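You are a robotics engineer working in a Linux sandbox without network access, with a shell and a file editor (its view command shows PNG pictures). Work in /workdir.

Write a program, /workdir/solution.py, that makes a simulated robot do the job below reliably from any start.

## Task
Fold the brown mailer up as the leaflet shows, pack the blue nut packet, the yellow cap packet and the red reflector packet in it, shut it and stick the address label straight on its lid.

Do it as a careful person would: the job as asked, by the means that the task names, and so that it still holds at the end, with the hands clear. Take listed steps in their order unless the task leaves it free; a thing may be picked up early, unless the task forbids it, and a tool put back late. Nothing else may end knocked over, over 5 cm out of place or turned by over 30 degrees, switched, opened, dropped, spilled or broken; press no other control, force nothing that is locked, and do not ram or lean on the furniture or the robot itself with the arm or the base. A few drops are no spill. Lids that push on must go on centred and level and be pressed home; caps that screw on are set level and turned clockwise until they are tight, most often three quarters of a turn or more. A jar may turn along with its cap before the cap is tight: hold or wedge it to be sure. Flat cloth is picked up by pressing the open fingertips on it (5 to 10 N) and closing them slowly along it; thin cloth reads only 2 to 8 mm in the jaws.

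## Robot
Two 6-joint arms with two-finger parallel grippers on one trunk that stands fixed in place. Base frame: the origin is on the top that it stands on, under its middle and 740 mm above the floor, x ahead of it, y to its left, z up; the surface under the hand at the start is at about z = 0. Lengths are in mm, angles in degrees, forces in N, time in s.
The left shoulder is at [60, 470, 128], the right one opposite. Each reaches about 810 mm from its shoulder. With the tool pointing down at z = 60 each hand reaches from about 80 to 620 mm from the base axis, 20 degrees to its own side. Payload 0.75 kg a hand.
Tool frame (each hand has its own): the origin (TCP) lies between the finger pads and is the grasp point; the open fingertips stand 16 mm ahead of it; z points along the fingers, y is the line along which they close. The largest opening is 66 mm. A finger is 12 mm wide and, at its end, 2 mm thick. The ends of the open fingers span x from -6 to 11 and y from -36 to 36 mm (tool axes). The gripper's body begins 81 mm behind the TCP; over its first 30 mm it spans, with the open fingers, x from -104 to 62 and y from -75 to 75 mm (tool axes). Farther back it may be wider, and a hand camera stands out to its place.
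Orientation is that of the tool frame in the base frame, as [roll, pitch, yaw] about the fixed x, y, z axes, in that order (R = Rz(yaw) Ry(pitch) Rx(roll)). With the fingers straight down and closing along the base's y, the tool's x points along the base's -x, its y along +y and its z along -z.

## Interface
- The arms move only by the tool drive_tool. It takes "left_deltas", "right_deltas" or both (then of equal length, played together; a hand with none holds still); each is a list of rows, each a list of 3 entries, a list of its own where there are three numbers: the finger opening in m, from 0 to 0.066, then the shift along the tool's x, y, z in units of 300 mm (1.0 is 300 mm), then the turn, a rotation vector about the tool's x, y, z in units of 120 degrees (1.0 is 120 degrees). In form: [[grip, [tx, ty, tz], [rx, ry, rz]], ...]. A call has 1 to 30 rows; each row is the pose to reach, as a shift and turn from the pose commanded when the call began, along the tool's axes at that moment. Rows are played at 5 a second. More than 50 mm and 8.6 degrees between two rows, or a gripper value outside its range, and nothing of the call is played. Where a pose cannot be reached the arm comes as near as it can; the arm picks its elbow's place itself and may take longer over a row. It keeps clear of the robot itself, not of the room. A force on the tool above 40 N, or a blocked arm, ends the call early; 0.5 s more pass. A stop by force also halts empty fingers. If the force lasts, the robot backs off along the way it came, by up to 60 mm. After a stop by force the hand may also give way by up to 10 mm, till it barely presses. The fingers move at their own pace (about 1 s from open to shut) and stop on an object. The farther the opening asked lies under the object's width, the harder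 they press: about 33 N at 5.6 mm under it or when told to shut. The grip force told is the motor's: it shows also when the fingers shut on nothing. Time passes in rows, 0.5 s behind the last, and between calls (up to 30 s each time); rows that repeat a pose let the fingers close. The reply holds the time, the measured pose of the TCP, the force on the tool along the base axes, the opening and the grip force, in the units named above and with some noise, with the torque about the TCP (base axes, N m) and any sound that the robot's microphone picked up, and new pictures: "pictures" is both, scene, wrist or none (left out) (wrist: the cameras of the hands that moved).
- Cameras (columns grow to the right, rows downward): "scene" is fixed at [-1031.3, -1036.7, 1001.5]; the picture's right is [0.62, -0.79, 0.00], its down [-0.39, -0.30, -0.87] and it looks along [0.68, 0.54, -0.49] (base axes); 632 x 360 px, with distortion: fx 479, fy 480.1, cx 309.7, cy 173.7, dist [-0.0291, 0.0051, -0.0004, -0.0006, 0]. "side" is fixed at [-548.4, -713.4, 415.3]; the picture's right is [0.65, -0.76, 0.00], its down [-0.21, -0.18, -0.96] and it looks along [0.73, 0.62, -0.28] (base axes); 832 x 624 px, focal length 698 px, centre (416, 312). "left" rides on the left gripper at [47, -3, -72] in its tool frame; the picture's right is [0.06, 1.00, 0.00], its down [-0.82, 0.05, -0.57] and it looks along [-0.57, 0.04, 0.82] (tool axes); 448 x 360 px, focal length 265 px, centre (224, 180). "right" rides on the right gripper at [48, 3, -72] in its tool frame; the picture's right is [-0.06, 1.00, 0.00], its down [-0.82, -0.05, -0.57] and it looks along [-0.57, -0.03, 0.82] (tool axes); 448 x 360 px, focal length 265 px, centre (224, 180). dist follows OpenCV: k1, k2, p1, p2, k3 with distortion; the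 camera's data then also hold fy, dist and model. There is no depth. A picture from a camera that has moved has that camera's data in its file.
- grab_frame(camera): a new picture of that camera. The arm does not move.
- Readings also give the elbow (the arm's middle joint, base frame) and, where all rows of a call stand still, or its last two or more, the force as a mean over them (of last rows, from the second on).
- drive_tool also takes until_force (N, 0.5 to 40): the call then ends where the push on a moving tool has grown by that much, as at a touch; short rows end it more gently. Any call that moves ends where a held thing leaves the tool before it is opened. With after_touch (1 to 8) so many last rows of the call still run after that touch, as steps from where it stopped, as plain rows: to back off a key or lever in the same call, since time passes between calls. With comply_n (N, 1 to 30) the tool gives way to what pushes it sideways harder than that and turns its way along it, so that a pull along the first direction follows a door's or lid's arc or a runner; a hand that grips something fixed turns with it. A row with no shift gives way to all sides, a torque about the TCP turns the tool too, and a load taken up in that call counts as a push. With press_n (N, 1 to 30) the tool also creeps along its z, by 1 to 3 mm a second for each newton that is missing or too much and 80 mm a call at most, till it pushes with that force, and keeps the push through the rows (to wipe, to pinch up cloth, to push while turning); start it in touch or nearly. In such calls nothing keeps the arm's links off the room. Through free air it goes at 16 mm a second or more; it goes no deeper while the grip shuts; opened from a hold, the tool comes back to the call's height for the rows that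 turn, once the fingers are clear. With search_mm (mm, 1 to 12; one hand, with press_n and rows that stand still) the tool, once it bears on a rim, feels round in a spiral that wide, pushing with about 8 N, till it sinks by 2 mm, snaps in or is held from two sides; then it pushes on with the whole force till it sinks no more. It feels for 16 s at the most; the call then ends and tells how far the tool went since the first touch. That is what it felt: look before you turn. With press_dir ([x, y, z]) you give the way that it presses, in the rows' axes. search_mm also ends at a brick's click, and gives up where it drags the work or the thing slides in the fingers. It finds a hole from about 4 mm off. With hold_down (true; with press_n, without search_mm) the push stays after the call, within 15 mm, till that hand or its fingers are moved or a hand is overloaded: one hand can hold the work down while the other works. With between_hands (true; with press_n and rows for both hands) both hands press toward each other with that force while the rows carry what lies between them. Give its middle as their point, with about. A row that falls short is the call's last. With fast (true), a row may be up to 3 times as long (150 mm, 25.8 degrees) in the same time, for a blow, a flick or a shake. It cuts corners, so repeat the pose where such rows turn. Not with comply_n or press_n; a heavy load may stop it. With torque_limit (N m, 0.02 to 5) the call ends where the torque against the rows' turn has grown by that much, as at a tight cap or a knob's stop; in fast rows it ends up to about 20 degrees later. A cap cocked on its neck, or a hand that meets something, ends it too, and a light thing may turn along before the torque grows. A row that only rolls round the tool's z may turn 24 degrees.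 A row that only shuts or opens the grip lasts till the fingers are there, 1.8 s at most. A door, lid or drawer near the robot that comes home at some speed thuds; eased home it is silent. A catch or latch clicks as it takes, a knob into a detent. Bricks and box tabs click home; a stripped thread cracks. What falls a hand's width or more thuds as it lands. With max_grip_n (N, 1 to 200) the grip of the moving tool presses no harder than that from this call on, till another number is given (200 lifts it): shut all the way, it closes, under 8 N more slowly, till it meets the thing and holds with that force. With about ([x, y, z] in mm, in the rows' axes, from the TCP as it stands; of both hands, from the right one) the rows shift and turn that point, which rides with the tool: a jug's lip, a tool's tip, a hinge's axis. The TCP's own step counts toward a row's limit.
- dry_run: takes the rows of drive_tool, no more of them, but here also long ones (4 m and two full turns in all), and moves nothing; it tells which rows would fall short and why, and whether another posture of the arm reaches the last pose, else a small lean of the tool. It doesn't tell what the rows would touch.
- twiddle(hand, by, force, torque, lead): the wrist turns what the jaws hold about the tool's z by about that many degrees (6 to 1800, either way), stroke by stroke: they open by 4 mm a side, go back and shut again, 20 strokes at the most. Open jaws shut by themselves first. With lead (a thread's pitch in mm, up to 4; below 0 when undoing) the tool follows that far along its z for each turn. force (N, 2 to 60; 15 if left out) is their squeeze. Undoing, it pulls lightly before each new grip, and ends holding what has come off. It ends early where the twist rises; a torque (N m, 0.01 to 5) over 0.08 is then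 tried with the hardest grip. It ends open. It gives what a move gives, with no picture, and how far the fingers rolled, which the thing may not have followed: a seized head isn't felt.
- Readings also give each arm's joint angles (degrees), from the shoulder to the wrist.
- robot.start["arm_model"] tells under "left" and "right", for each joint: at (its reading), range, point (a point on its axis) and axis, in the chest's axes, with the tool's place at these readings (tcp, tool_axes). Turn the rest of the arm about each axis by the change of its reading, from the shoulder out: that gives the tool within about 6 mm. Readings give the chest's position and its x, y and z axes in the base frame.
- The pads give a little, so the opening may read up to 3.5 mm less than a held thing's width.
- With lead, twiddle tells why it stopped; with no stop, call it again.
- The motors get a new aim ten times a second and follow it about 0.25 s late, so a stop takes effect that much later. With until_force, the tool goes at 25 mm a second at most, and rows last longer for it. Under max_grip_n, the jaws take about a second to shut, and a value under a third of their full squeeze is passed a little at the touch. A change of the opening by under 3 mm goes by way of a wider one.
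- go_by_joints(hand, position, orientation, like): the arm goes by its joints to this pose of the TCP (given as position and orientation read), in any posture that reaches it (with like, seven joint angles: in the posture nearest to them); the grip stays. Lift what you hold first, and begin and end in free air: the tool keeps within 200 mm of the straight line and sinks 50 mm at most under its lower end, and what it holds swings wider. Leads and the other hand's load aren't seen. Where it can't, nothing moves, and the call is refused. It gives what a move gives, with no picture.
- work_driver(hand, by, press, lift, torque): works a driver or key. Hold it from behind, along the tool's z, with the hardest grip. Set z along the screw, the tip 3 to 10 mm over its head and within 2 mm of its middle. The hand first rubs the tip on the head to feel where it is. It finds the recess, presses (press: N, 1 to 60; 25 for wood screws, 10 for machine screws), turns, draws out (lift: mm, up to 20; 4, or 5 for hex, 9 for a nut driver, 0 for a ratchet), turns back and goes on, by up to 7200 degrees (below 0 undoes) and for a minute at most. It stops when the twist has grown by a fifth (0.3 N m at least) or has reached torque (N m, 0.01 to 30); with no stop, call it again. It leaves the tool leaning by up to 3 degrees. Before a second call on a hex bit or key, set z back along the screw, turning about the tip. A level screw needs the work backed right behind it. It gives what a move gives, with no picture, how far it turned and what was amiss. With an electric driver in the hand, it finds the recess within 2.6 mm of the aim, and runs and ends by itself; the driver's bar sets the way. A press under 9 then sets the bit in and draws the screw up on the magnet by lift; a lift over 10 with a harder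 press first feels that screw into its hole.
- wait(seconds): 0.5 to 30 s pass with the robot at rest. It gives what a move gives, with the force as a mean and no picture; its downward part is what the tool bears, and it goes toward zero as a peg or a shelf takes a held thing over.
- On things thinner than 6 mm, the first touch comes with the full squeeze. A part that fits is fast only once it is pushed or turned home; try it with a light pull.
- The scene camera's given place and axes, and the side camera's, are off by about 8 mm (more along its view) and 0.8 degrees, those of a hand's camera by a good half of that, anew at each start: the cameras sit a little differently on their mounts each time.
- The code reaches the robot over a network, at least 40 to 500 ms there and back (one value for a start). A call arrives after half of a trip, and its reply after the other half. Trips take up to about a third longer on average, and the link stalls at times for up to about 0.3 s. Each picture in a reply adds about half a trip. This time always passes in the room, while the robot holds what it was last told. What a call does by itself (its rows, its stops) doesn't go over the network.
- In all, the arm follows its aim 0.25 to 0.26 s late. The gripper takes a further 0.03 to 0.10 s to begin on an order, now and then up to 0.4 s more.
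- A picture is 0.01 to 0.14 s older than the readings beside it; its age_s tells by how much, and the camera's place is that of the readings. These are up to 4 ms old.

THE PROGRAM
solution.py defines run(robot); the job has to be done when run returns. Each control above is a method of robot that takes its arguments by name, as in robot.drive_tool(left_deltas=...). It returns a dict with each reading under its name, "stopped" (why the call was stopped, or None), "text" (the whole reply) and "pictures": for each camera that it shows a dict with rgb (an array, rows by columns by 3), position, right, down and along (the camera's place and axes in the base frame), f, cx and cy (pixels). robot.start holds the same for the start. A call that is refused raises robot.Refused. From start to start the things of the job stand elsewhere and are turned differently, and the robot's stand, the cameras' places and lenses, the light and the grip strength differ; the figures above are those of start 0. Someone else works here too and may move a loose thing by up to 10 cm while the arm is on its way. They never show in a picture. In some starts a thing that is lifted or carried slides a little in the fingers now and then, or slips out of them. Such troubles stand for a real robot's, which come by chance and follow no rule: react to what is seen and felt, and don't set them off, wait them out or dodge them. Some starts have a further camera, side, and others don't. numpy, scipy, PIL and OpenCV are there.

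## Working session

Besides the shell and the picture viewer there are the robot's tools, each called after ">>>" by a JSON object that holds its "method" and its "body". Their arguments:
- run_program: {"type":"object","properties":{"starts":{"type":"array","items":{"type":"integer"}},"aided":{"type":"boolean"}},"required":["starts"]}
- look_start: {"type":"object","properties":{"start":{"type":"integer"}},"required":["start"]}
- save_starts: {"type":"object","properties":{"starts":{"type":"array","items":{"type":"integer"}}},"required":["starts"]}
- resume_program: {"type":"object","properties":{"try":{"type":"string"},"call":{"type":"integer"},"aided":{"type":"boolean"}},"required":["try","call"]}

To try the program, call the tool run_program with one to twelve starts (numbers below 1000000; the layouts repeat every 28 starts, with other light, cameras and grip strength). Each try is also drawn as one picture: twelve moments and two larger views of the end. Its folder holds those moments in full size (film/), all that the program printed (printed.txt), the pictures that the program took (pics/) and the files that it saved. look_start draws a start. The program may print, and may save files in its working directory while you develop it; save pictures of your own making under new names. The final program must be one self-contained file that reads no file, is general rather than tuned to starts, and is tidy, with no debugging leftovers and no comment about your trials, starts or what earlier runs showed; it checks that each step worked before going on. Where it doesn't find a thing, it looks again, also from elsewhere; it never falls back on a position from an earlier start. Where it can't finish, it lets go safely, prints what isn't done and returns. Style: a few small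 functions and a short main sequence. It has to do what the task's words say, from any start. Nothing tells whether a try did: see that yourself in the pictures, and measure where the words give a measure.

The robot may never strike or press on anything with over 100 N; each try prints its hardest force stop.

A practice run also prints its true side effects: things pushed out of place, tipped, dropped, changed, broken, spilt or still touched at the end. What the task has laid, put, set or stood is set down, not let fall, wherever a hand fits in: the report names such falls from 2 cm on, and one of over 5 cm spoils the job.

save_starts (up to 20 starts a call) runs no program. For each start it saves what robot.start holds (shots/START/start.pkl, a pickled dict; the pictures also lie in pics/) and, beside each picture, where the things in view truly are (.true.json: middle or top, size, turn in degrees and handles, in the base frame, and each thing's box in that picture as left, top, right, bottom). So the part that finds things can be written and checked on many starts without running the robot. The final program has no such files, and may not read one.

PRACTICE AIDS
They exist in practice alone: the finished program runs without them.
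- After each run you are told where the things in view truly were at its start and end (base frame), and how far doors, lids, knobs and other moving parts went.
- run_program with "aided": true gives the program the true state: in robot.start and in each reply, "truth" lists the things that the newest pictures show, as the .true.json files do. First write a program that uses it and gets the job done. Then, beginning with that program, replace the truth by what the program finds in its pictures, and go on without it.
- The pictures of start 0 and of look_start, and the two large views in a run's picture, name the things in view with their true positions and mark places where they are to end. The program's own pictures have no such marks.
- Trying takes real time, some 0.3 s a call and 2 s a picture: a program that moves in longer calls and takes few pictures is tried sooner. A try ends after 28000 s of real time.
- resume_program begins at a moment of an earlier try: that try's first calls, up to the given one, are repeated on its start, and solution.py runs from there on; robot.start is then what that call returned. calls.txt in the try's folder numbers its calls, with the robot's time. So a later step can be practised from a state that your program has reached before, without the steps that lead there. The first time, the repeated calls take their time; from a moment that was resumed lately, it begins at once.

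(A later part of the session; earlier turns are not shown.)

```bash
cd /workdir && cat dev/geo.py dev/box.py dev/arm.py
```

```text
import copy
import re
from contextlib import suppress
from typing import NamedTuple

import cv2
import numpy as np
from scipy.optimize import least_squares
from scipy.spatial.transform import Rotation

# ---------------------------------------------------------------- geometry (mm, degrees)

AXES = {'x': (1., 0., 0.), 'y': (0., 1., 0.), 'z': (0., 0., 1.)}


def unit(v):
    v = np.asarray(v, float)
    return v / np.linalg.norm(v)


def turn(axis, degrees, about=(0, 0, 0)):
    """The 4x4 transform that turns about an axis through a point."""
    T = np.eye(4)
    T[:3, :3] = cv2.Rodrigues(unit(AXES[axis] if isinstance(axis, str) else axis) * np.radians(degrees))[0]
    T[:3, 3] = about - T[:3, :3] @ about
    return T


def shift(x, y, z):
    T = np.eye(4)
    T[:3, 3] = x, y, z
    return T


def twist(v):
    """The transform of three shifts and a rotation vector."""
    T = shift(*v[:3])
    T[:3, :3] = cv2.Rodrigues(np.radians(v[3:6]))[0]
    return T


def untwist(T):
    return np.r_[T[:3, 3], np.degrees(Rotation.from_matrix(T[:3, :3]).as_rotvec())]


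def inv(T):
    return np.linalg.inv(T)


def apply(T, points):
    return np.asarray(points, float) @ T[:3, :3].T + T[:3, 3]


def planar(x, y, yaw):
    return shift(x, y, 0) @ turn('z', yaw)


def apart(A, B):
    return np.linalg.norm(A[:3, 3] - B[:3, 3])


def blend(A, B, share):
    T = A @ twist(np.r_[0, 0, 0, untwist(inv(A) @ B)[3:] * share])
    T[:3, 3] = A[:3, 3] + (B[:3, 3] - A[:3, 3]) * share
    return T


# ---------------------------------------------------------------- the arms

SHOULDER = {'left': (60, 470, 127.9), 'right': (60, -470, 127.9)}
UPPER_ARM, ELBOW_OFFSET, FOREARM, HAND = 300., 59.55, 300., 199.75
JOINT_LOW = np.array([-175, -104, 2, -175, -105, -175])
JOINT_HIGH = np.array([175, 70, 178, 175, 126, 175])


def links(side, q):
    """The frames of the six joints and, last, of the tool."""
    steps = (shift(*SHOULDER[side]) @ turn('z', q[0]), turn('y', q[1]),
             shift(ELBOW_OFFSET, 0, UPPER_ARM) @ turn('y', q[2]), turn('z', q[3]),
             shift(0, 0, FOREARM) @ turn('y', q[4]), turn('z', q[5]), shift(0, 0, HAND))
    frames = [steps[0]]
    for step in steps[1:]:
        frames.append(frames[-1] @ step)
    return frames


def forward(side, q):
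    return links(side, q)[-1]


def joints_for(side, T, near=None):
    """The joint angles that put the tool at T, or None where it is out of reach."""
    w = T[:3, 3] - HAND * T[:3, 2] - SHOULDER[side]
    upper, dist = np.hypot(UPPER_ARM, ELBOW_OFFSET), np.linalg.norm(w)
    cos = (dist ** 2 - upper ** 2 - FOREARM ** 2) / (2 * upper * FOREARM)
    if abs(cos) >= 1:
        return None
    bend, slant = np.arccos(cos), np.arctan2(ELBOW_OFFSET, UPPER_ARM)
    lean = np.arctan2(np.hypot(w[0], w[1]), w[2]) - np.arctan2(FOREARM * np.sin(bend), upper + FOREARM * cos)
    q = np.degrees([np.arctan2(w[1], w[0]), lean - slant, bend + slant])
    M = (turn('z', q[0]) @ turn('y', q[1] + q[2]))[:3, :3].T @ T[:3, :3]
    a, b, c = np.degrees([np.arctan2(M[1, 2], M[0, 2]), np.arccos(np.clip(M[2, 2], -1, 1)),
                          np.arctan2(M[2, 1], -M[2, 0])])
    options = [np.r_[q, a, b, c], np.r_[q, a % 360 - 180, -b, c % 360 - 180]]
    q = options[0] if near is None else min(options, key=lambda o: np.abs(o - near).sum())
    return q if np.all(q > JOINT_LOW) and np.all(q < JOINT_HIGH) else None


def read_joints(reply, side):
    q = np.delete(reply[side + '_joint angles'], 2)
    return q * (-1, 1, 1, -1, 1, -1) if side == 'left' else q


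def read_pose(reply, side):
    T = shift(*reply[side + '_position'])
    T[:3, :3] = Rotation.from_euler('xyz', reply[side + '_orientation'], degrees=True).as_matrix()
    return T


def camera_pose(picture):
    T = shift(*picture['position'])
    T[:3, :3] = Rotation.from_matrix(np.array([picture['right'], picture['down'], picture['along']]).T).as_matrix()
    return T

# ---------------------------------------------------------------- the mailer
# Its frame lies on the table under the middle of the base; x runs to the lid, y to the left.

CARD = 3.


def mirrored(half):
    return half + [(x, -y) for x, y in reversed(half)]


def build_panels():
    """name: (parent, a point of its crease, the crease's axis, outline on the flat blank)."""
    ear = [(58.5, 94.7), (58.5, 143), (62, 147), (97, 147), (110.5, 123), (112.5, 94.7)]
    notch = [(-115.5, 10), (-111, 9), (-107, 5.5), (-105.5, 0.1)]
    panels = {
        'base': (None, None, None, mirrored([(-56.5, 98), (56.5, 98)])),
        'front': ('base', (-56.5, 0), (0, 1, 0), mirrored(notch[::-1] + [(-115.5, 94.7), (-56.5, 94.7)])),
        'back': ('base', (56.5, 0), (0, -1, 0), mirrored([(56.5, 94.7), (115.5, 94.7)])),
        'lid': ('back', (115.5, 0), (0, -1, 0), mirrored([(115.5, 87), (225, 87)])),
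        'tuck': ('lid', (225, 0), (0, -1, 0), mirrored([(225, 83), (257, 83), (267, 80.3), (274.3, 73), (277, 63)]))}
    for s, sign in (('left', 1), ('right', -1)):
        for name, parent, crease, outline in (
                ('front_ear', 'front', 94.7, [(-x, y) for x, y in ear[::-1]]),
                ('back_ear', 'back', 94.7, ear),
                ('wing', 'lid', 87, [(116.5, 87), (120, 103), (130, 116), (145, 128), (165, 137), (200, 137), (218, 87)]),
                ('outer', 'base', 98, [(-56.5, 98), (-56.5, 157), (56.5, 157), (56.5, 98)]),
                ('top', s + '_outer', 157, [(-53, 157), (-53, 163.7), (53, 163.7), (53, 157)]),
                ('inner', s + '_top', 163.7, [(-53, 163.7), (-49.5, 221), (49.5, 221), (53, 163.7)])):
            panels[s + '_' + name] = (parent, (0, sign * crease), (sign, 0, 0), [(x, sign * y) for x, y in outline[::sign]])
    return panels


PANELS = build_panels()


def panel_frames(angles):
    """For each panel, the transform from the flat blank to its folded place."""
    frames = {'base': np.eye(4)}
    for name, (parent, point, axis, _) in PANELS.items():
        if parent:
            frames[name] = frames[parent] @ turn(axis, angles.get(name, 0), np.r_[point, CARD / 2])
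    return frames



class Box:
    """Where the mailer is thought to lie (x, y, turn), its creases' angles, and how unsure those are."""

    def __init__(self):
        self.place, self.angles = np.zeros(3), {name: 0. for name in PANELS if name != 'base'}
        self.unsure, self.locked, self.labelled = {}, set(), False

    @property
    def pose(self):
        return planar(*self.place)

    def frame(self, panel, **angles):
        return self.pose @ panel_frames({**self.angles, **angles})[panel]

    def way(self, x, y, z):
        """A direction given in the mailer's axes."""
        return apply(turn('z', self.place[2]), (x, y, z))

    def expect(self, unsure, **angles):
        self.angles.update(angles)
        self.unsure.update(dict.fromkeys(angles, unsure))

# ---------------------------------------------------------------- moving the arms

SIDES = ('left', 'right')
DOWN = np.diag([-1., 1., -1., 1.])
TIP = np.array([3.4, 0, 16.3])          # the middle of the shut fingertips, in the tool frame
OPEN = 66.
REACH = 599.                            # from the shoulder to the wrist
JOINT_AXES = (2, 1, 1, 2, 1, 2)
STIFFNESS = np.array([200., 340, 320, 60, 120, 40])     # N m a radian


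class Trouble(Exception):
    """A step has not worked."""


class Stopped(Trouble):
    """The robot has ended a move early."""


class Slipped(Stopped):
    """It has done so because something left the fingers."""


def droop_and_drag(side, q):
    """How far each joint sags under the arm's weight, and how far friction lets it trail its command."""
    frames = links(side, q)
    out = frames[0][:3, 0]
    weights = ((7.8, frames[1], (20, 0, 200)), (3.1, frames[2], (0, 0, 100)), (4., frames[3], (0, 0, 250)),
               (10., frames[5], (-18, 0, 93)))
    shoulder, elbow = (sum(w * (apply(F, c) - frames[j][:3, 3]) @ out for w, F, c in weights[j - 1:]) / 1000
                       for j in (1, 2))
    return np.array([0, .09 * shoulder, .11 * elbow, 0, 0, 0]), np.array([.18, .1 + .063 * abs(shoulder), .47, .2, .26, .2])


def within_reach(side, T):
    """T, leaned about the fingertips by up to 15 degrees where the arm is too short for it."""
    for _ in range(30):
        wrist = apply(T, (0, 0, -HAND)) - SHOULDER[side]
        if np.linalg.norm(wrist) < REACH:
            break
        T = turn(unit(np.cross(T[:3, 2], wrist)), .5, apply(T, TIP)) @ T
    return T


class Aim(NamedTuple):
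    """What a hand is to do: its true pose, its opening and the force (N, base axes) that its fingertips exert."""
    pose: np.ndarray
    grip: float
    push: np.ndarray


class Arm:
    """One arm. Its poses are where the tool truly is: the readings, corrected by its stand and its joints' offsets."""

    def __init__(self, side, reply):
        self.side, self.bearing = side, 0.
        self.stand, self.offsets, self.seat = np.zeros((3, 6))
        self.mount = inv(read_pose(reply, side)) @ camera_pose(reply['pictures'][side])
        self.white = white_of(reply['pictures'][side])
        self.read(reply)
        self.command, self.way = read_pose(reply, side), np.zeros(6)
        self.aim = Aim(self.pose, min(self.gap, OPEN), np.zeros(3))

    def read(self, reply):
        q = read_joints(reply, self.side)
        fine = joints_for(self.side, read_pose(reply, self.side), q)
        self.q = fine if fine is not None and np.abs(fine - q).max() < .5 else q
        self.gap, self.force = reply[self.side + '_finger_gap'], np.array(reply[self.side + '_contact_force'])

    @property
    def footing(self):
        """The transform from where the arm should stand to where it does."""
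        return shift(*SHOULDER[self.side]) @ twist(self.stand) @ inv(shift(*SHOULDER[self.side]))

    def true(self, q):
        return self.footing @ forward(self.side, q + self.offsets)

    @property
    def pose(self):
        return self.true(self.q)

    @property
    def camera(self):
        """The hand's camera in the tool frame."""
        return self.mount @ twist(self.seat)

    @property
    def goal(self):
        return self.aim.pose

    def joints(self, aim, near):
        """The joint readings that reach a pose, with what the joints yield under the push added."""
        q = joints_for(self.side, inv(self.footing) @ aim.pose, near)
        if q is None:
            raise Trouble(f'the {self.side} hand cannot reach {aim.pose[:3, 3].round()}')
        tip = apply(aim.pose, TIP + (0, self.bearing, 0))
        torques = [np.cross(tip - F[:3, 3], aim.push) @ F[:3, k] for F, k in zip(links(self.side, q), JOINT_AXES)]
        return q - self.offsets + np.degrees(np.array(torques) / 1000 / STIFFNESS)

    def commands(self, aims):
        """For each aim, the command that brings the soft arm there, and the way its joints last moved."""
        q, way, out = self.joints(self.aim, self.q), self.way, []
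        for aim in aims:
            last, q = q, self.joints(aim, q)
            way = np.clip(way + (q - last) / .2, -1, 1)
            droop, drag = droop_and_drag(self.side, q)
            out.append((forward(self.side, q - droop + drag * way), way))
        return out

    def learn(self, share):
        """In free air: take what is left between aim and reading into the idea of the command."""
        droop, drag = droop_and_drag(self.side, self.q)
        self.command = blend(self.command, forward(self.side, self.q - droop + drag * self.way), share)

    def halt(self, reply, aims):
        """After a stop, the command is the pose measured then; an arm that leans on nothing has sagged since."""
        row = re.search(r'row (\d+)', reply['stopped'])
        grip = aims[min(int(row.group(1)), len(aims)) - 1 if row else -1].grip
        self.command, self.way, self.aim = read_pose(reply, self.side), np.zeros(6), Aim(self.pose, grip, np.zeros(3))
        if 'held thing' in reply['stopped']:
            self.learn(1)

    def track(self, path, grip=None, push=None, mm=30, degrees=6):
        """Rows along a path of poses; a pose may come as (pose, push) or (pose, push, grip)."""
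        start, rows = self.aim._replace(grip=self.aim.grip if grip is None else grip), []
        for point in path:
            T, force, gap = (*point, None)[:3] if isinstance(point, tuple) else (point, push, None)
            T = within_reach(self.side, T)
            end = Aim(T, start.grip if gap is None else gap, start.push if force is None else np.array(force, float))
            way = untwist(inv(start.pose) @ T)
            n = int(np.ceil(max(1, np.linalg.norm(way[:3]) / mm, np.linalg.norm(way[3:]) / degrees,
                                np.linalg.norm(end.push - start.push) / 4)))
            rows += [Aim(blend(start.pose, T, i / n), end.grip, start.push + (end.push - start.push) * i / n)
                     for i in range(1, n + 1)]
            start = end
        return rows


class Rig:
    """Both arms, and the calls that move them."""

    def __init__(self, robot):
        self.robot, self.clicks = robot, 0
        self.arms = self.left, self.right = [Arm(side, robot.start) for side in SIDES]

    def other(self, arm):
        return self.arms[arm is self.left]

    def take(self, reply):
        self.clicks += str(reply.get('heard')).count('click')
        for arm in self.arms:
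            arm.read(reply)
        return reply

    def views(self, *arms):
        """New pictures from these arms' cameras."""
        pictures = self.play({arm: [arm.aim] for arm in arms}, 'wrist')['pictures']
        return [View(pictures[arm.side], arm) for arm in arms]

    def scene(self):
        return View(self.robot.grab_frame(camera='scene')['pictures']['scene'])

    def play(self, tracks, pictures='none', **options):
        """Plays {arm: aims}, a row for each aim."""
        count = max(map(len, tracks.values()))
        for first in range(0, count, 30):
            rows, plans = {}, {}
            for arm, track in tracks.items():
                aims = (track + track[-1:] * count)[first:min(first + 30, count)]
                plans[arm] = aims, arm.commands(aims)
                moves = [untwist(inv(arm.command) @ C) for C, _ in plans[arm][1]]
                rows[arm.side + '_deltas'] = [[aim.grip / 1000, (m[:3] / 300).tolist(), (m[3:] / 120).tolist()]
                                              for aim, m in zip(aims, moves)]
            reply = self.take(self.robot.drive_tool(pictures=pictures, **rows, **options))
            for arm, (aims, commands) in plans.items():
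                if reply['stopped']:
                    arm.halt(reply, aims)
                else:
                    arm.aim, (arm.command, arm.way) = aims[-1], commands[-1]
            if reply['stopped']:
                raise (Slipped if 'held thing' in reply['stopped'] else Stopped)(reply['stopped'])
        return reply

    def move(self, paths, grip=None, push=None, mm=30, degrees=6, free=False, **options):
        """Moves {arm: path}; the hands start together. With free, they end in free air."""
        self.play({arm: arm.track(path, grip, push, mm, degrees) for arm, path in paths.items()}, **options)
        for arm in paths if free else ():
            if apart(arm.pose, arm.goal) > 14:
                arm.learn(1)
                self.play({arm: [arm.aim._replace(pose=blend(arm.pose, arm.goal, i / 5)) for i in (1, 2, 3, 4, 5, 5)]}, fast=True)
                if apart(arm.pose, arm.goal) > 18:
                    arm.learn(1)
                    goal, arm.aim = arm.goal, arm.aim._replace(pose=arm.pose)
                    raise Trouble(f'the {arm.side} hand falls short of {goal[:3, 3].round()}')
            arm.learn(.5)

    def go(self, arm, *path, **options):
        self.move({arm: path or [arm.goal]}, **options)

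    def grip(self, arm, gap, rows=5, **options):
        self.go(arm, *[arm.goal] * rows, grip=gap, **options)
```

```bash
cd /workdir && cat dev/see.py dev/hands.py
```

```text
# ---------------------------------------------------------------- seeing

FINGER = np.array([(-2, -.5, 17), (9, -.5, 17), (9, 3.5, 17), (-25, 4, -39), (28, 4, -39), (26, 14, -39), (8, 31, -39), (-25, 6, -60), (10, 31, -60)])


def white_of(picture):
    """A camera's colour cast, from what is bright and nearly grey in its picture."""
    colour = picture['rgb'].reshape(-1, 3) + 4.
    light = colour.mean(1)
    tint = colour / light[:, None]
    grey = (light > .5 * np.percentile(light, 95)) & (colour.max(1) < 250) & (np.ptp(tint, axis=1) < .25)
    return np.median(tint[grey], 0) if grey.sum() > 500 else np.ones(3)


class View:
    """A picture, and the joints of the arm that carries its camera."""

    def __init__(self, picture, arm=None):
        rgb, self.f, self.centre = picture['rgb'], picture['f'], np.array([picture['cx'], picture['cy']]) - .5
        if picture.get('dist') is not None:
            lens, plain = (np.array([[self.f, 0, self.centre[0]], [0, fy, self.centre[1]], [0, 0, 1]])
                           for fy in (picture.get('fy', self.f), self.f))
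            rgb = cv2.undistort(np.ascontiguousarray(rgb), lens, np.array(picture['dist'], float), None, plain)
        self.arm, self.given, self.size = arm, camera_pose(picture), np.array(rgb.shape[1::-1])
        self.q, self.gap = (arm.q, arm.gap) if arm else (None, None)
        white = (arm.white if arm else white_of(picture)).astype(np.float32)
        self.colour = (cv2.GaussianBlur(rgb.astype(np.float32), (0, 0), .7) + 4) / white
        self.warm = np.log(self.colour[..., 0] / self.colour[..., 2])
        self.light = self.colour.mean(2) / np.percentile(self.colour.mean(2), 95)
        brown = (self.warm > np.maximum(.48 - .6 * self.light, .22)) & (self.light > .12)
        self.card = np.where(brown, 1, np.where(self.light > .42, -1, 0)).astype(np.float32)
        self.open = self.unhidden() if arm else np.ones_like(self.card)
        self.card *= self.open

    def unhidden(self):
        """The mask of what the hand's own fingers leave to be seen."""
        mask = np.ones(self.card.shape, np.float32)
        finger = FINGER + (0, self.gap / 2, 0)
        for points in (finger, finger * (1, -1, 1)):
            cv2.fillConvexPoly(mask, cv2.convexHull(self.project(apply(inv(self.arm.camera), points)).astype(np.int32)), 0)
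        return mask

    @property
    def pose(self):
        return self.arm.true(self.q) @ self.arm.camera if self.arm else self.given

    def project(self, points):
        """Pixels of points given in the camera's frame."""
        return points[..., :2] / np.maximum(points[..., 2:], 1.) * self.f + self.centre

    def pixels(self, points):
        return self.project(apply(inv(self.pose), points))

    def on_level(self, pixels, z):
        """The points at height z that these pixels show."""
        T, xy = self.pose, (np.asarray(pixels, float) - self.centre) / self.f
        rays = np.c_[xy, np.ones(len(xy))] @ T[:3, :3].T
        return T[:3, 3] + rays * (z - T[2, 3]) / np.minimum(rays[:, 2:], -1e-3)


def sample(image, pixels, outside=np.nan):
    p = pixels.reshape(-1, pixels.shape[-2], 2).astype(np.float32)
    return cv2.remap(image, p[..., 0], p[..., 1], cv2.INTER_LINEAR, borderMode=cv2.BORDER_CONSTANT,
                     borderValue=outside).reshape(pixels.shape[:-1])


def across(directions):
    return directions[:, ::-1] * (-1, 1) / np.maximum(np.linalg.norm(directions, axis=1, keepdims=True), 1e-9)


def find_falls(image, light, pixels, normals, reach, least):
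    """How far along each normal the image falls by least or more, toward something that is not dark; else NaN."""
    if not len(pixels):
        return np.zeros(0)
    along = np.arange(-reach - 3, reach + 3.1, .5)
    line = pixels[:, None] + normals[:, None] * along[:, None]
    values = sample(image, line)
    real = (values[:, :-12] - values[:, 12:] > least) & (sample(light, line)[:, 12:] > .33)
    steep = np.nan_to_num(np.where(real, values[:, 4:-8] - values[:, 8:-4], 0))
    best = (steep * (1 - .5 * (along[6:-6] / reach) ** 2)).argmax(1).clip(1, steep.shape[1] - 2)
    a, b, c = (steep[np.arange(len(best)), best + k] for k in (-1, 0, 1))
    found = along[6:-6][best] + (.25 * (a - c) / np.minimum(a - 2 * b + c, -1e-6)).clip(-.5, .5)
    return np.where(b > least / 3, found, np.nan)


def fit(knobs, observe, reaches):
    """Turns the knobs (holder, key, spread) till the model's edges lie on those in the pictures.

    observe(reach) looks for edges within that many pixels and gives a function for their distances from the model.
    Returns how unsure each knob remains."""
    def distances(values):
        for (holder, key, _), value in zip(knobs, values):
            holder[key] = value
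        return misfit()
    prior, spread = np.array([(holder[key], sigma) for holder, key, sigma in knobs]).T
    x = prior.copy()
    for reach in reaches:
        misfit = observe(reach)
        r, step = distances(x), np.zeros(len(x))
        J = np.array([distances(x + nudge) - r for nudge in np.eye(len(x)) * .01]).T / .01
        for scale in np.array([1, .5, .3, .2, .2]) * reach:
            weighted = J.T / (1 + ((r + J @ step) / scale) ** 2) / (2 + reach / 2) ** 2
            H = weighted @ J + np.diag(spread ** -2.)
            step = -np.linalg.solve(H, weighted @ r + (x - prior) / spread ** 2)
        x += step
        distances(x)
    return np.sqrt(np.diag(np.linalg.inv(H)))


def rim_points():
    """Points along both faces' edges of every panel: the panel's number, the point, and the edge's direction."""
    rows = []
    for number, (*_, outline) in enumerate(PANELS.values()):
        for a, b in zip(np.array(outline, float), np.roll(outline, -1, 0)):
            shares = np.linspace(0, 1, int(np.linalg.norm(b - a) / 4) + 2)[:-1]
            rows += [(number, *(a + (b - a) * t), z, *unit(b - a), 0, t > 0) for t in shares for z in (0, CARD)]
    rows = np.array(rows)
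    return rows[:, 0].astype(int), rows[:, 1:4], rows[:, 4:7], rows[:, 7] > 0


RIM_PANEL, RIM, RIM_ALONG, RIM_STRAIGHT = rim_points()


def folded(box, points=RIM):
    frames = box.pose @ np.array(list(panel_frames(box.angles).values()))
    return np.einsum('nij,nj->ni', frames[RIM_PANEL, :3, :3], points) + frames[RIM_PANEL, :3, 3]


def silhouette(view, rim, scale):
    """The mask that the mailer covers in a view, from its rim points."""
    seen = apply(inv(view.pose), rim)
    pixels = (((view.project(seen) + .5) * scale - .5) * 8).clip(-1e5, 1e5).astype(np.int32)
    mask = np.zeros((view.size[::-1] * scale).astype(int), np.uint8)
    for number in range(len(PANELS)):
        points = pixels[(RIM_PANEL == number) & (seen[:, 2] > 20)]
        if len(points) > 2:
            cv2.fillConvexPoly(mask, cv2.convexHull(points), 1, shift=3)
    return mask


def outline(view, box):
    """The rim points that lie on the mailer's silhouette in a view, their pixels and their outward normals."""
    rim = folded(box)
    mask, pixels = silhouette(view, rim, 3), view.pixels(rim)
    normals = across(view.pixels(folded(box, RIM + RIM_ALONG)) - pixels)
    covered = sample(mask, (pixels[:, None] + normals[:, None] * np.array([-4, -.8, .8, 4])[:, None]) * 3 + 1, 1)
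    outward = covered[:, 1].astype(int) - covered[:, 2]
    inside = ((pixels > 5) & (pixels < view.size - 6)).all(1) & (apply(inv(view.pose), rim)[:, 2] > 20)
    inside &= sample(view.open, pixels, 0) > .5
    index = np.flatnonzero(RIM_STRAIGHT & inside & (outward != 0) & (np.where(outward > 0, covered[:, 3], covered[:, 0]) == 0))
    return index, pixels[index], normals[index] * outward[index, None]


def card_edges(box, views, reach):
    matches = []
    for view in views:
        index, pixels, normals = outline(view, box)
        found = find_falls(view.warm, view.light, pixels, normals, reach, .22)
        ok = ~np.isnan(found)
        matches.append((view, index[ok], normals[ok], ((pixels * normals).sum(1) + found)[ok]))

    def misfit():
        rim = folded(box)
        return np.concatenate([(view.pixels(rim[index]) * normals).sum(1) - at for view, index, normals, at in matches])
    return misfit


def finger_rim(gap):
    """Points on the fingers' edges that the hand's camera sees against the room, and their directions (tool frame)."""
    edges = (((5.8, 0, 16.4), (-4.8, 0, 0)), ((9.1, 2.3, 13.4), (9.3, 2.9, -32)), ((-2.9, .3, 12.3), (-16.6, 4.6, -46)))
    rows = np.array([(np.add(start, (0, gap / 2, 0)) + t * np.array(way), way) for start, way in edges for t in np.linspace(0, 1, 12)])
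    rows = np.concatenate([rows, rows * (1, -1, 1)])
    return rows[:, 0], rows[:, 1]


def finger_edges(views, reach):
    matches = []
    for view in views:
        points, ways = finger_rim(view.gap)
        middles = np.sign(points[:, 1:2]) * (0, view.gap / 2 + 4, 0)
        pixels, ahead, middles = (view.project(apply(inv(view.arm.camera), p)) for p in (points, points + ways * .01, middles))
        normals = across(ahead - pixels)
        normals *= np.sign(((pixels - middles) * normals).sum(1, keepdims=True))
        found = find_falls(-view.light, view.light, pixels, normals, reach, .15)
        ok = ~np.isnan(found)
        matches.append((view, points[ok], normals[ok], ((pixels * normals).sum(1) + found)[ok]))
    return lambda: np.concatenate([(view.project(apply(inv(view.arm.camera), points)) * normals).sum(1) - at
                                   for view, points, normals, at in matches])


def knobs_of(values, spreads):
    return [(values, i, spread) for i, spread in enumerate(spreads)]


def calibrate(arms, box, views):
    """Finds the arms' stands, their joints' offsets and their cameras' seats from pictures of the fingers and of the flat blank."""
    def observe(reach):
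        card, fingers = card_edges(box, views, reach), finger_edges(views, 3)
        return lambda: np.r_[card(), fingers() * (2 + reach / 2) / 3]
    seats = [knob for arm in arms for knob in knobs_of(arm.seat, (4, 4, 7, .5, .5, .5))]
    joints = [knob for arm in arms
              for knob in knobs_of(arm.offsets, (.7, .6, .5, 2.5, 2, 2.5)) + knobs_of(arm.stand, (4.5, 2, 1.5, .4, .45))]
    fit(seats, lambda reach: finger_edges(views, reach), (30, 15, 6, 3))
    for arm in arms:
        arm.seat[3:] = 0
    fit(seats + joints + knobs_of(box.place, (20, 20, 2)), observe, (40, 30, 20, 12, 6, 3, 3))


def likely_places(box, views, reach, turn_reach):
    """The places nearby at which the box covers the most card and the least background, the best first."""
    rim = apply(inv(box.pose), folded(box))
    middles = np.array([rim[RIM_PANEL == number].mean(0) for number in range(len(PANELS))])
    body = (.75 * rim + .25 * middles[RIM_PANEL])[::13]
    shifts = np.mgrid[-reach:reach:35j, -reach:reach:35j].reshape(2, -1).T + box.place[:2]
    turns = box.place[2] + np.linspace(-turn_reach, turn_reach, 45)
    scores = np.zeros((len(turns), len(shifts)))
    for view in views:
        card = cv2.GaussianBlur(np.minimum(view.card, .4), (0, 0), 2)
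        for row, yaw in zip(scores, turns):
            row += sample(card, view.pixels(apply(turn('z', yaw), body) + np.c_[shifts, 0 * shifts[:, 0]][:, None]), 0).mean(1)
    best = scores.max(1)
    peaks = [i for i in np.argsort(-best) if best[i] == best[max(i - 2, 0):i + 3].max()]
    return [np.r_[shifts[scores[i].argmax()], turns[i]] for i in peaks[:6]]


def search(box, views, reach, turn_reach):
    """Puts the box at the place nearby that the pictures bear out best."""
    tried = []
    for box.place[:] in likely_places(box, views, reach, turn_reach):
        fit(knobs_of(box.place, (15, 15, 8)), lambda r: card_edges(box, views, r), (16, 10, 6, 3))
        hits, share = support(box, views)
        tried.append((hits * share, share, *box.place))
    _, share, *box.place[:] = max(tried)
    return share


def support(box, views):
    """Of the silhouette's points that nothing dark hides: how many the pictures bear out, and what share that is."""
    hits = shown = 0
    for view in views:
        _, pixels, normals = outline(view, box)
        if len(pixels):
            hit = ~np.isnan(find_falls(view.warm, view.light, pixels, normals, 2, .22))
            clear = sample(np.abs(view.card), pixels[:, None] + normals[:, None] * np.array([[-3], [3]]), 0).min(1) > .9
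            hits, shown = hits + hit.sum(), shown + (hit | clear).sum()
    return hits, hits / max(shown, 1)


def track(box, views):
    """Fits the mailer's place and its bent creases to the pictures. Gives their support for it."""
    bent = [(box.angles, name, spread) for name, spread in box.unsure.items()]
    unsure = fit(knobs_of(box.place, (8, 8, 3)) + bent, lambda reach: card_edges(box, views, reach), (20, 12, 7, 4, 3))
    box.unsure.update(zip(box.unsure, np.maximum(unsure[3:], 3)))
    return support(box, views)


def scan(box, views, name):
    """Gives a crease that angle at which the mailer covers the most card and the least background."""
    expected, scores = box.angles[name], {}
    for box.angles[name] in [expected, *range(0, 111, 6)]:
        rim = folded(box)
        cover = sum((silhouette(view, rim, 1) * view.card).sum() for view in views)
        scores[box.angles[name]] = cover - 8 * abs(box.angles[name] - expected)
    box.angles[name] = float(max(scores, key=scores.get))


def sight(box, views, name):
    """Gives a crease that angle at which its flap's rim lies on the strongest edges. For an ear, seen against more card."""
    own = (RIM_PANEL == list(PANELS).index(name)) & RIM_STRAIGHT & (np.abs(RIM[:, 1]) > 107)
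    angles = np.arange(-20, 111, 3.)
    scores, frames = 0 * angles, [box.frame(name, **{name: angle}) for angle in angles]
    for view in views:
        shade = np.where(view.open > .5, np.log(view.light), np.nan)
        for i, F in enumerate(frames):
            pixels, ahead = (view.pixels(apply(F, points)) for points in (RIM[own], RIM[own] + RIM_ALONG[own]))
            line = sample(shade, pixels[:, None] + across(ahead - pixels)[:, None] * np.arange(-3, 3.1)[:, None])
            scores[i] += np.nan_to_num(np.abs(line[:, 2:] - line[:, :-2]).max(1)).clip(0, .2).mean()
    best = angles[scores.argmax()]
    if scores.max() > 1.15 * scores[np.abs(angles - best) > 12].max():
        box.expect(3, **{name: best})


def recognise(box, views):
    """Updates the mailer from pictures, doubting more of what was expected the less they bear it out."""
    lately, best = [name for name, spread in box.unsure.items() if spread > 5], (0, 0, box)
    for enough, doubted, lost in ((.93, (), False), (.8, lately, False), (.8, box.unsure, False), (.7, box.unsure, True)):
        guess = copy.deepcopy(box)
        if lost:
            search(guess, views, 140, 44)
        for name in doubted:
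            scan(guess, views, name)
        hits, share = track(guess, views)
        if hits > 40 and hits * share ** 2 > 1.06 * best[0]:
            best = hits * share ** 2, share, guess
        if best[1] >= enough:
            vars(box).update(vars(best[2]))
            for name in lately:
                if name.endswith('ear') and box.angles[name.split('_')[0] + '_outer'] < 25:
                    sight(box, views, name)
            return True
    return False


class Slab:
    """A packet or the label: its size, its hue (None for white), and its top's middle, turn and dip within a frame."""

    def __init__(self, name, size, hue=None):
        self.name, self.size, self.hue = name, np.array(size, float), hue
        self.frame, self.place = np.eye(4), np.zeros(5)

    @property
    def pose(self):
        return self.frame @ shift(*self.place[:3]) @ turn('z', self.place[3]) @ turn('y', self.place[4])

    @property
    def corners(self):
        return np.array([(x, y, z) for x in (-.5, .5) for y in (-.5, .5) for z in (0, -1)]) * self.size

    def put(self, pose):
        self.frame, self.place[:] = np.eye(4), (*pose[:3, 3], np.degrees(np.arctan2(pose[1, 0], pose[0, 0])), 0)

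    def likeness(self, view):
        """For each pixel, from 0 to 1, how much it has this thing's colour."""
        hue, saturation, _ = cv2.split(cv2.cvtColor(view.colour / 255, cv2.COLOR_RGB2HSV))
        if self.hue is None:
            return cv2.morphologyEx(view.light.clip(0, 1) * (1.3 - saturation / .27).clip(0, 1), cv2.MORPH_CLOSE, np.ones((5, 5)))
        middle, spread, vivid = self.hue
        return ((2 - np.abs((hue - middle + 180) % 360 - 180) / spread).clip(0, 1) * ((saturation - vivid) / .25 + .5).clip(0, 1)
                * (view.light / .1 - 1).clip(0, 1))

    def edges(self, view):
        """Points on its silhouette (its own frame), their pixels and their outward normals."""
        ring = self.corners[cv2.convexHull(view.pixels(apply(self.pose, self.corners)).astype(np.float32), returnPoints=False)[:, 0]]
        rows = np.array([(a + (b - a) * t, (b - a) / 100) for a, b in zip(ring, np.roll(ring, -1, 0))
                         for t in np.linspace(0, 1, int(np.linalg.norm(b - a) / 4) + 2)[1:-1]]).reshape(-1, 2, 3)
        pixels, ahead = (view.pixels(apply(self.pose, points)) for points in (rows[:, 0], rows.sum(1)))
        shown = (sample(view.open, pixels, 0) > .5) & ((pixels > 5) & (pixels < view.size - 6)).all(1)
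        return rows[shown, 0], pixels[shown], -across(ahead - pixels)[shown]


def follow(thing, view, spreads=(8, 8, 6, 8, .01), reaches=(14, 9, 5, 3)):
    """Fits a slab to its edges in a picture. Gives the share of them that the picture bears out, or 0 if that is too little."""
    def observe(reach):
        points, pixels, normals = thing.edges(view)
        found = find_falls(likeness, view.open, pixels, normals, reach, .25)
        ok = ~np.isnan(found)
        at = ((pixels * normals).sum(1) + found)[ok]
        observe.hits = ok
        return lambda: (view.pixels(apply(thing.pose, points[ok])) * normals[ok]).sum(1) - at
    likeness, before = thing.likeness(view), thing.place.copy()
    if len(thing.edges(view)[0]) > 20:
        fit(knobs_of(thing.place, spreads), observe, reaches)
        observe(2)
        if observe.hits.sum() > max(20, .6 * len(observe.hits)):
            return observe.hits.mean()
    thing.place[:] = before
    return 0


def spot(thing, view, level):
    """Seeks a slab whose top lies about at this level, all over a picture. Tells whether it is there."""
    ground = np.dstack([*np.mgrid[-80:400:2., -420:200:2.], np.full((240, 310), level - thing.size[2] / 3)])
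    plan_view = sample(thing.likeness(view) * view.open, view.pixels(ground), 0)
    patch, best = np.dstack([*np.mgrid[-58:59:2., -58:59:2.], np.zeros((59, 59))]), []
    for yaw in range(-60, 120, 9):
        outside = (np.abs(apply(turn('z', -yaw), patch)) - thing.size / 2)[..., :2].max(2)
        own = (outside < -1) if thing.hue is None else (outside > -5) & (outside < 3)
        other = (outside > 2) & (outside < 8) if thing.hue is None else (outside > 7) & (outside < 12) | (outside < -9)
        score = cv2.filter2D(plan_view, -1, own / own.sum() - other / other.sum())
        best.append((score.max(), *ground.reshape(-1, 3)[score.argmax(), :2], yaw))
    score, x, y, yaw = max(best)
    thing.put(shift(x, y, level) @ turn('z', yaw))
    return score > .15 and follow(thing, view)


# ---------------------------------------------------------------- ways to use a hand

UP = np.array([0, 0, 1.])
CLEAR = 260.            # above the open lid
SIGN = {'left': 1, 'right': -1}


def hand(point, heading, tilt, finger=0., roll=0):
    """Tool pose: the tip of a finger (y offset) at point; the fingers lean toward heading and close along it."""
    return shift(*point) @ turn('z', heading - 90) @ turn('x', tilt) @ turn('z', roll) @ DOWN @ shift(*-(TIP + (0, finger, 0)))


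def aimed(tip, axis, bracket, finger=0.):
    """Tool pose: a fingertip at tip, the wrist in the direction axis from it, the camera on the side opposite bracket."""
    z = -unit(axis)
    y = unit(np.cross(bracket, z))
    T = shift(*tip)
    T[:3, :3] = np.c_[np.cross(y, z), y, z]
    return T @ shift(*-(TIP + (0, finger, 0)))


def looking(arm, eye, target, heading):
    """Tool pose: the camera at eye or as near as the arm gets, with target above the fingers in its picture; they lie toward heading."""
    for eye in np.linspace(eye, (*SHOULDER[arm.side][:2], eye[2]), 40)[:20]:
        z = unit(target - eye)
        x = unit(np.cross(turn('z', heading)[:3, 0], z))
        T = shift(*eye)
        T[:3, :3] = np.c_[x, np.cross(z, x), z]
        T = T @ turn('x', -10) @ inv(arm.camera)
        if np.linalg.norm(apply(T, (0, 0, -HAND)) - SHOULDER[arm.side]) < REACH - 2:
            break
    return T


def back(T, mm):
    return T @ shift(0, 0, -mm)


def above(T, z):
    return shift(0, 0, z - T[2, 3]) @ T


def steps(a, b, step):
    return np.linspace(a, b, int(np.ceil(abs(b - a) / step)) + 1)


def swing(arm, A, B):
    """The poses from A to B with all joints turning evenly."""
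    a, b = joints_for(arm.side, A, arm.q), joints_for(arm.side, B)
    if a is None or b is None:
        raise Trouble(f'the {arm.side} hand cannot reach {B[:3, 3].round()}')
    return [forward(arm.side, q) for q in np.linspace(a, b, int(np.abs(b - a).max() / 12) + 2)[1:]]


def aloft(arm, T, z):
    """T raised toward the height z as far as the wrist bends, and drawn in as far as the arm's reach demands."""
    for height in np.arange(z, T[2, 3], -15):
        x, y, rise = apply(above(T, height), (0, 0, -HAND)) - SHOULDER[arm.side]
        keep = min(1., np.sqrt(max(590 ** 2 - rise ** 2, 0)) / np.hypot(x, y))
        raised = shift(x * (keep - 1), y * (keep - 1), 0) @ above(T, height)
        q = joints_for(arm.side, raised, arm.q)
        if q is not None and q[4] < JOINT_HIGH[4] - 5:
            return raised
    return T


def travel(rig, arm, *path, over=120., grip=None, gently=False):
    """Up to the height over, across, and down to the path's first pose."""
    A, B = (aloft(arm, T, over) for T in (arm.goal, path[0]))
    rig.go(arm, A, A, *swing(arm, A, B), B, *path, path[-1], free=True, grip=grip,
           **({} if gently else {'mm': 48, 'degrees': 15, 'fast': True}))


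def bear(rig, arm, newtons, tries=3):
    """Trims the downward push till the hand feels that force."""
    for _ in range(tries):
        if abs(newtons - arm.force[2]) < 3:
            return
        rig.go(arm, push=np.r_[arm.aim.push[:2], max(arm.aim.push[2] - (newtons - arm.force[2]) * .8, -newtons - 15)])


def press(rig, arm, T, newtons, over=120.):
    """Sets the shut fingertips down at T."""
    travel(rig, arm, shift(0, 0, 25) @ T, over=over, grip=0)
    rig.go(arm, shift(0, 0, 7) @ T, mm=10, free=True)
    rig.go(arm, T, (T, -.7 * newtons * UP), mm=4)
    bear(rig, arm, newtons)


def let_up(rig, *arms, mm=40):
    rig.move({arm: [(arm.goal, 0 * UP), shift(0, 0, 5) @ arm.goal, shift(0, 0, mm) @ arm.goal] for arm in arms})


def release(rig, arm, mm=50, gap=30):
    rig.go(arm, (arm.goal, 0 * UP), *[(arm.goal, None, gap)] * 3, back(arm.goal, mm), max_grip_n=200)


# ---------------------------------------------------------------- keeping an eye on the mailer

def look(rig, box, *arms):
    """Updates the mailer's place and angles from these arms' cameras. Tells whether the pictures bear it out."""
    return recognise(box, rig.views(*arms or rig.arms))


def watch(rig, box, arm, place=None, shifted=(0, 0, 0)):
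    """Takes a free hand out of the way, to where its camera sees the mailer (at a place where it is going to be)."""
    s, target = SIGN[arm.side], apply(planar(*(box.place if place is None else place)), (25, 0, 55))
    eye = np.array([200 if s < 0 else 235, np.clip(target[1] + 245 * s, -230, 400), 335]) + shifted
    T = looking(arm, eye, target, np.degrees(np.arctan2(*(target - eye)[1::-1])))
    if apart(T, arm.goal) > 25 or arm.aim.grip < OPEN:
        travel(rig, arm, T, over=CLEAR if box.angles['back'] > 20 else 150)
        rig.grip(arm, OPEN, 4 if arm.gap < OPEN - 5 else 1)


def inspect(rig, box, *arms):
    """Looks at the mailer with these free hands, from elsewhere too if need be."""
    for shifted in ((0, 0, 0), (60, 0, 15), (-35, 0, 30)):
        for arm in arms or rig.arms:
            watch(rig, box, arm, shifted=shifted)
        if look(rig, box, *arms):
            return
    raise Trouble('the mailer is not where or as it should be')


def approach(rig, box, arm, pose, **options):
    """Goes to a pose in the mailer's frame, and again while the mailer turns out to lie elsewhere."""
    for _ in range(4):
        travel(rig, arm, box.pose @ pose, **options)
        if not look(rig, box):
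            inspect(rig, box)
        if apart(box.pose @ pose, arm.goal) < 10:
            return
    raise Trouble('the mailer does not stay in place')


def pinch(rig, box, arm, pose, gap, run=45, over=CLEAR, check=True, side=None):
    """Pinches card at a pose in the mailer's frame, coming along the fingers or from the side. Gives the pose back."""
    outside = back(pose, run) if side is None else shift(0, 0, 15) @ shift(*side) @ pose
    if check:
        approach(rig, box, arm, outside, grip=gap, over=over)
    else:
        travel(rig, arm, box.pose @ outside, grip=gap, over=over)
    rig.go(arm, box.pose @ (back(pose, run - 8) if side is None else shift(*side) @ pose), box.pose @ pose, mm=12)
    rig.grip(arm, 0, 6 if gap > 50 else 5)
    if arm.gap < .7:
        raise Trouble('the fingers shut on nothing')
    return pose


def slide(rig, box, arm, held, place):
    """Slides the mailer by the wall that the hand holds, and holds it down. Gives the hand's pose in its frame."""
    other = rig.other(arm)
    watch(rig, box, other, place)
    rig.go(arm, (arm.goal, 0 * UP), planar(*place) @ held, mm=10, degrees=2)
    rig.go(arm, push=-10 * UP)
    box.place[:] = place
    inspect(rig, box, other)
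    return inv(box.pose) @ arm.goal
```

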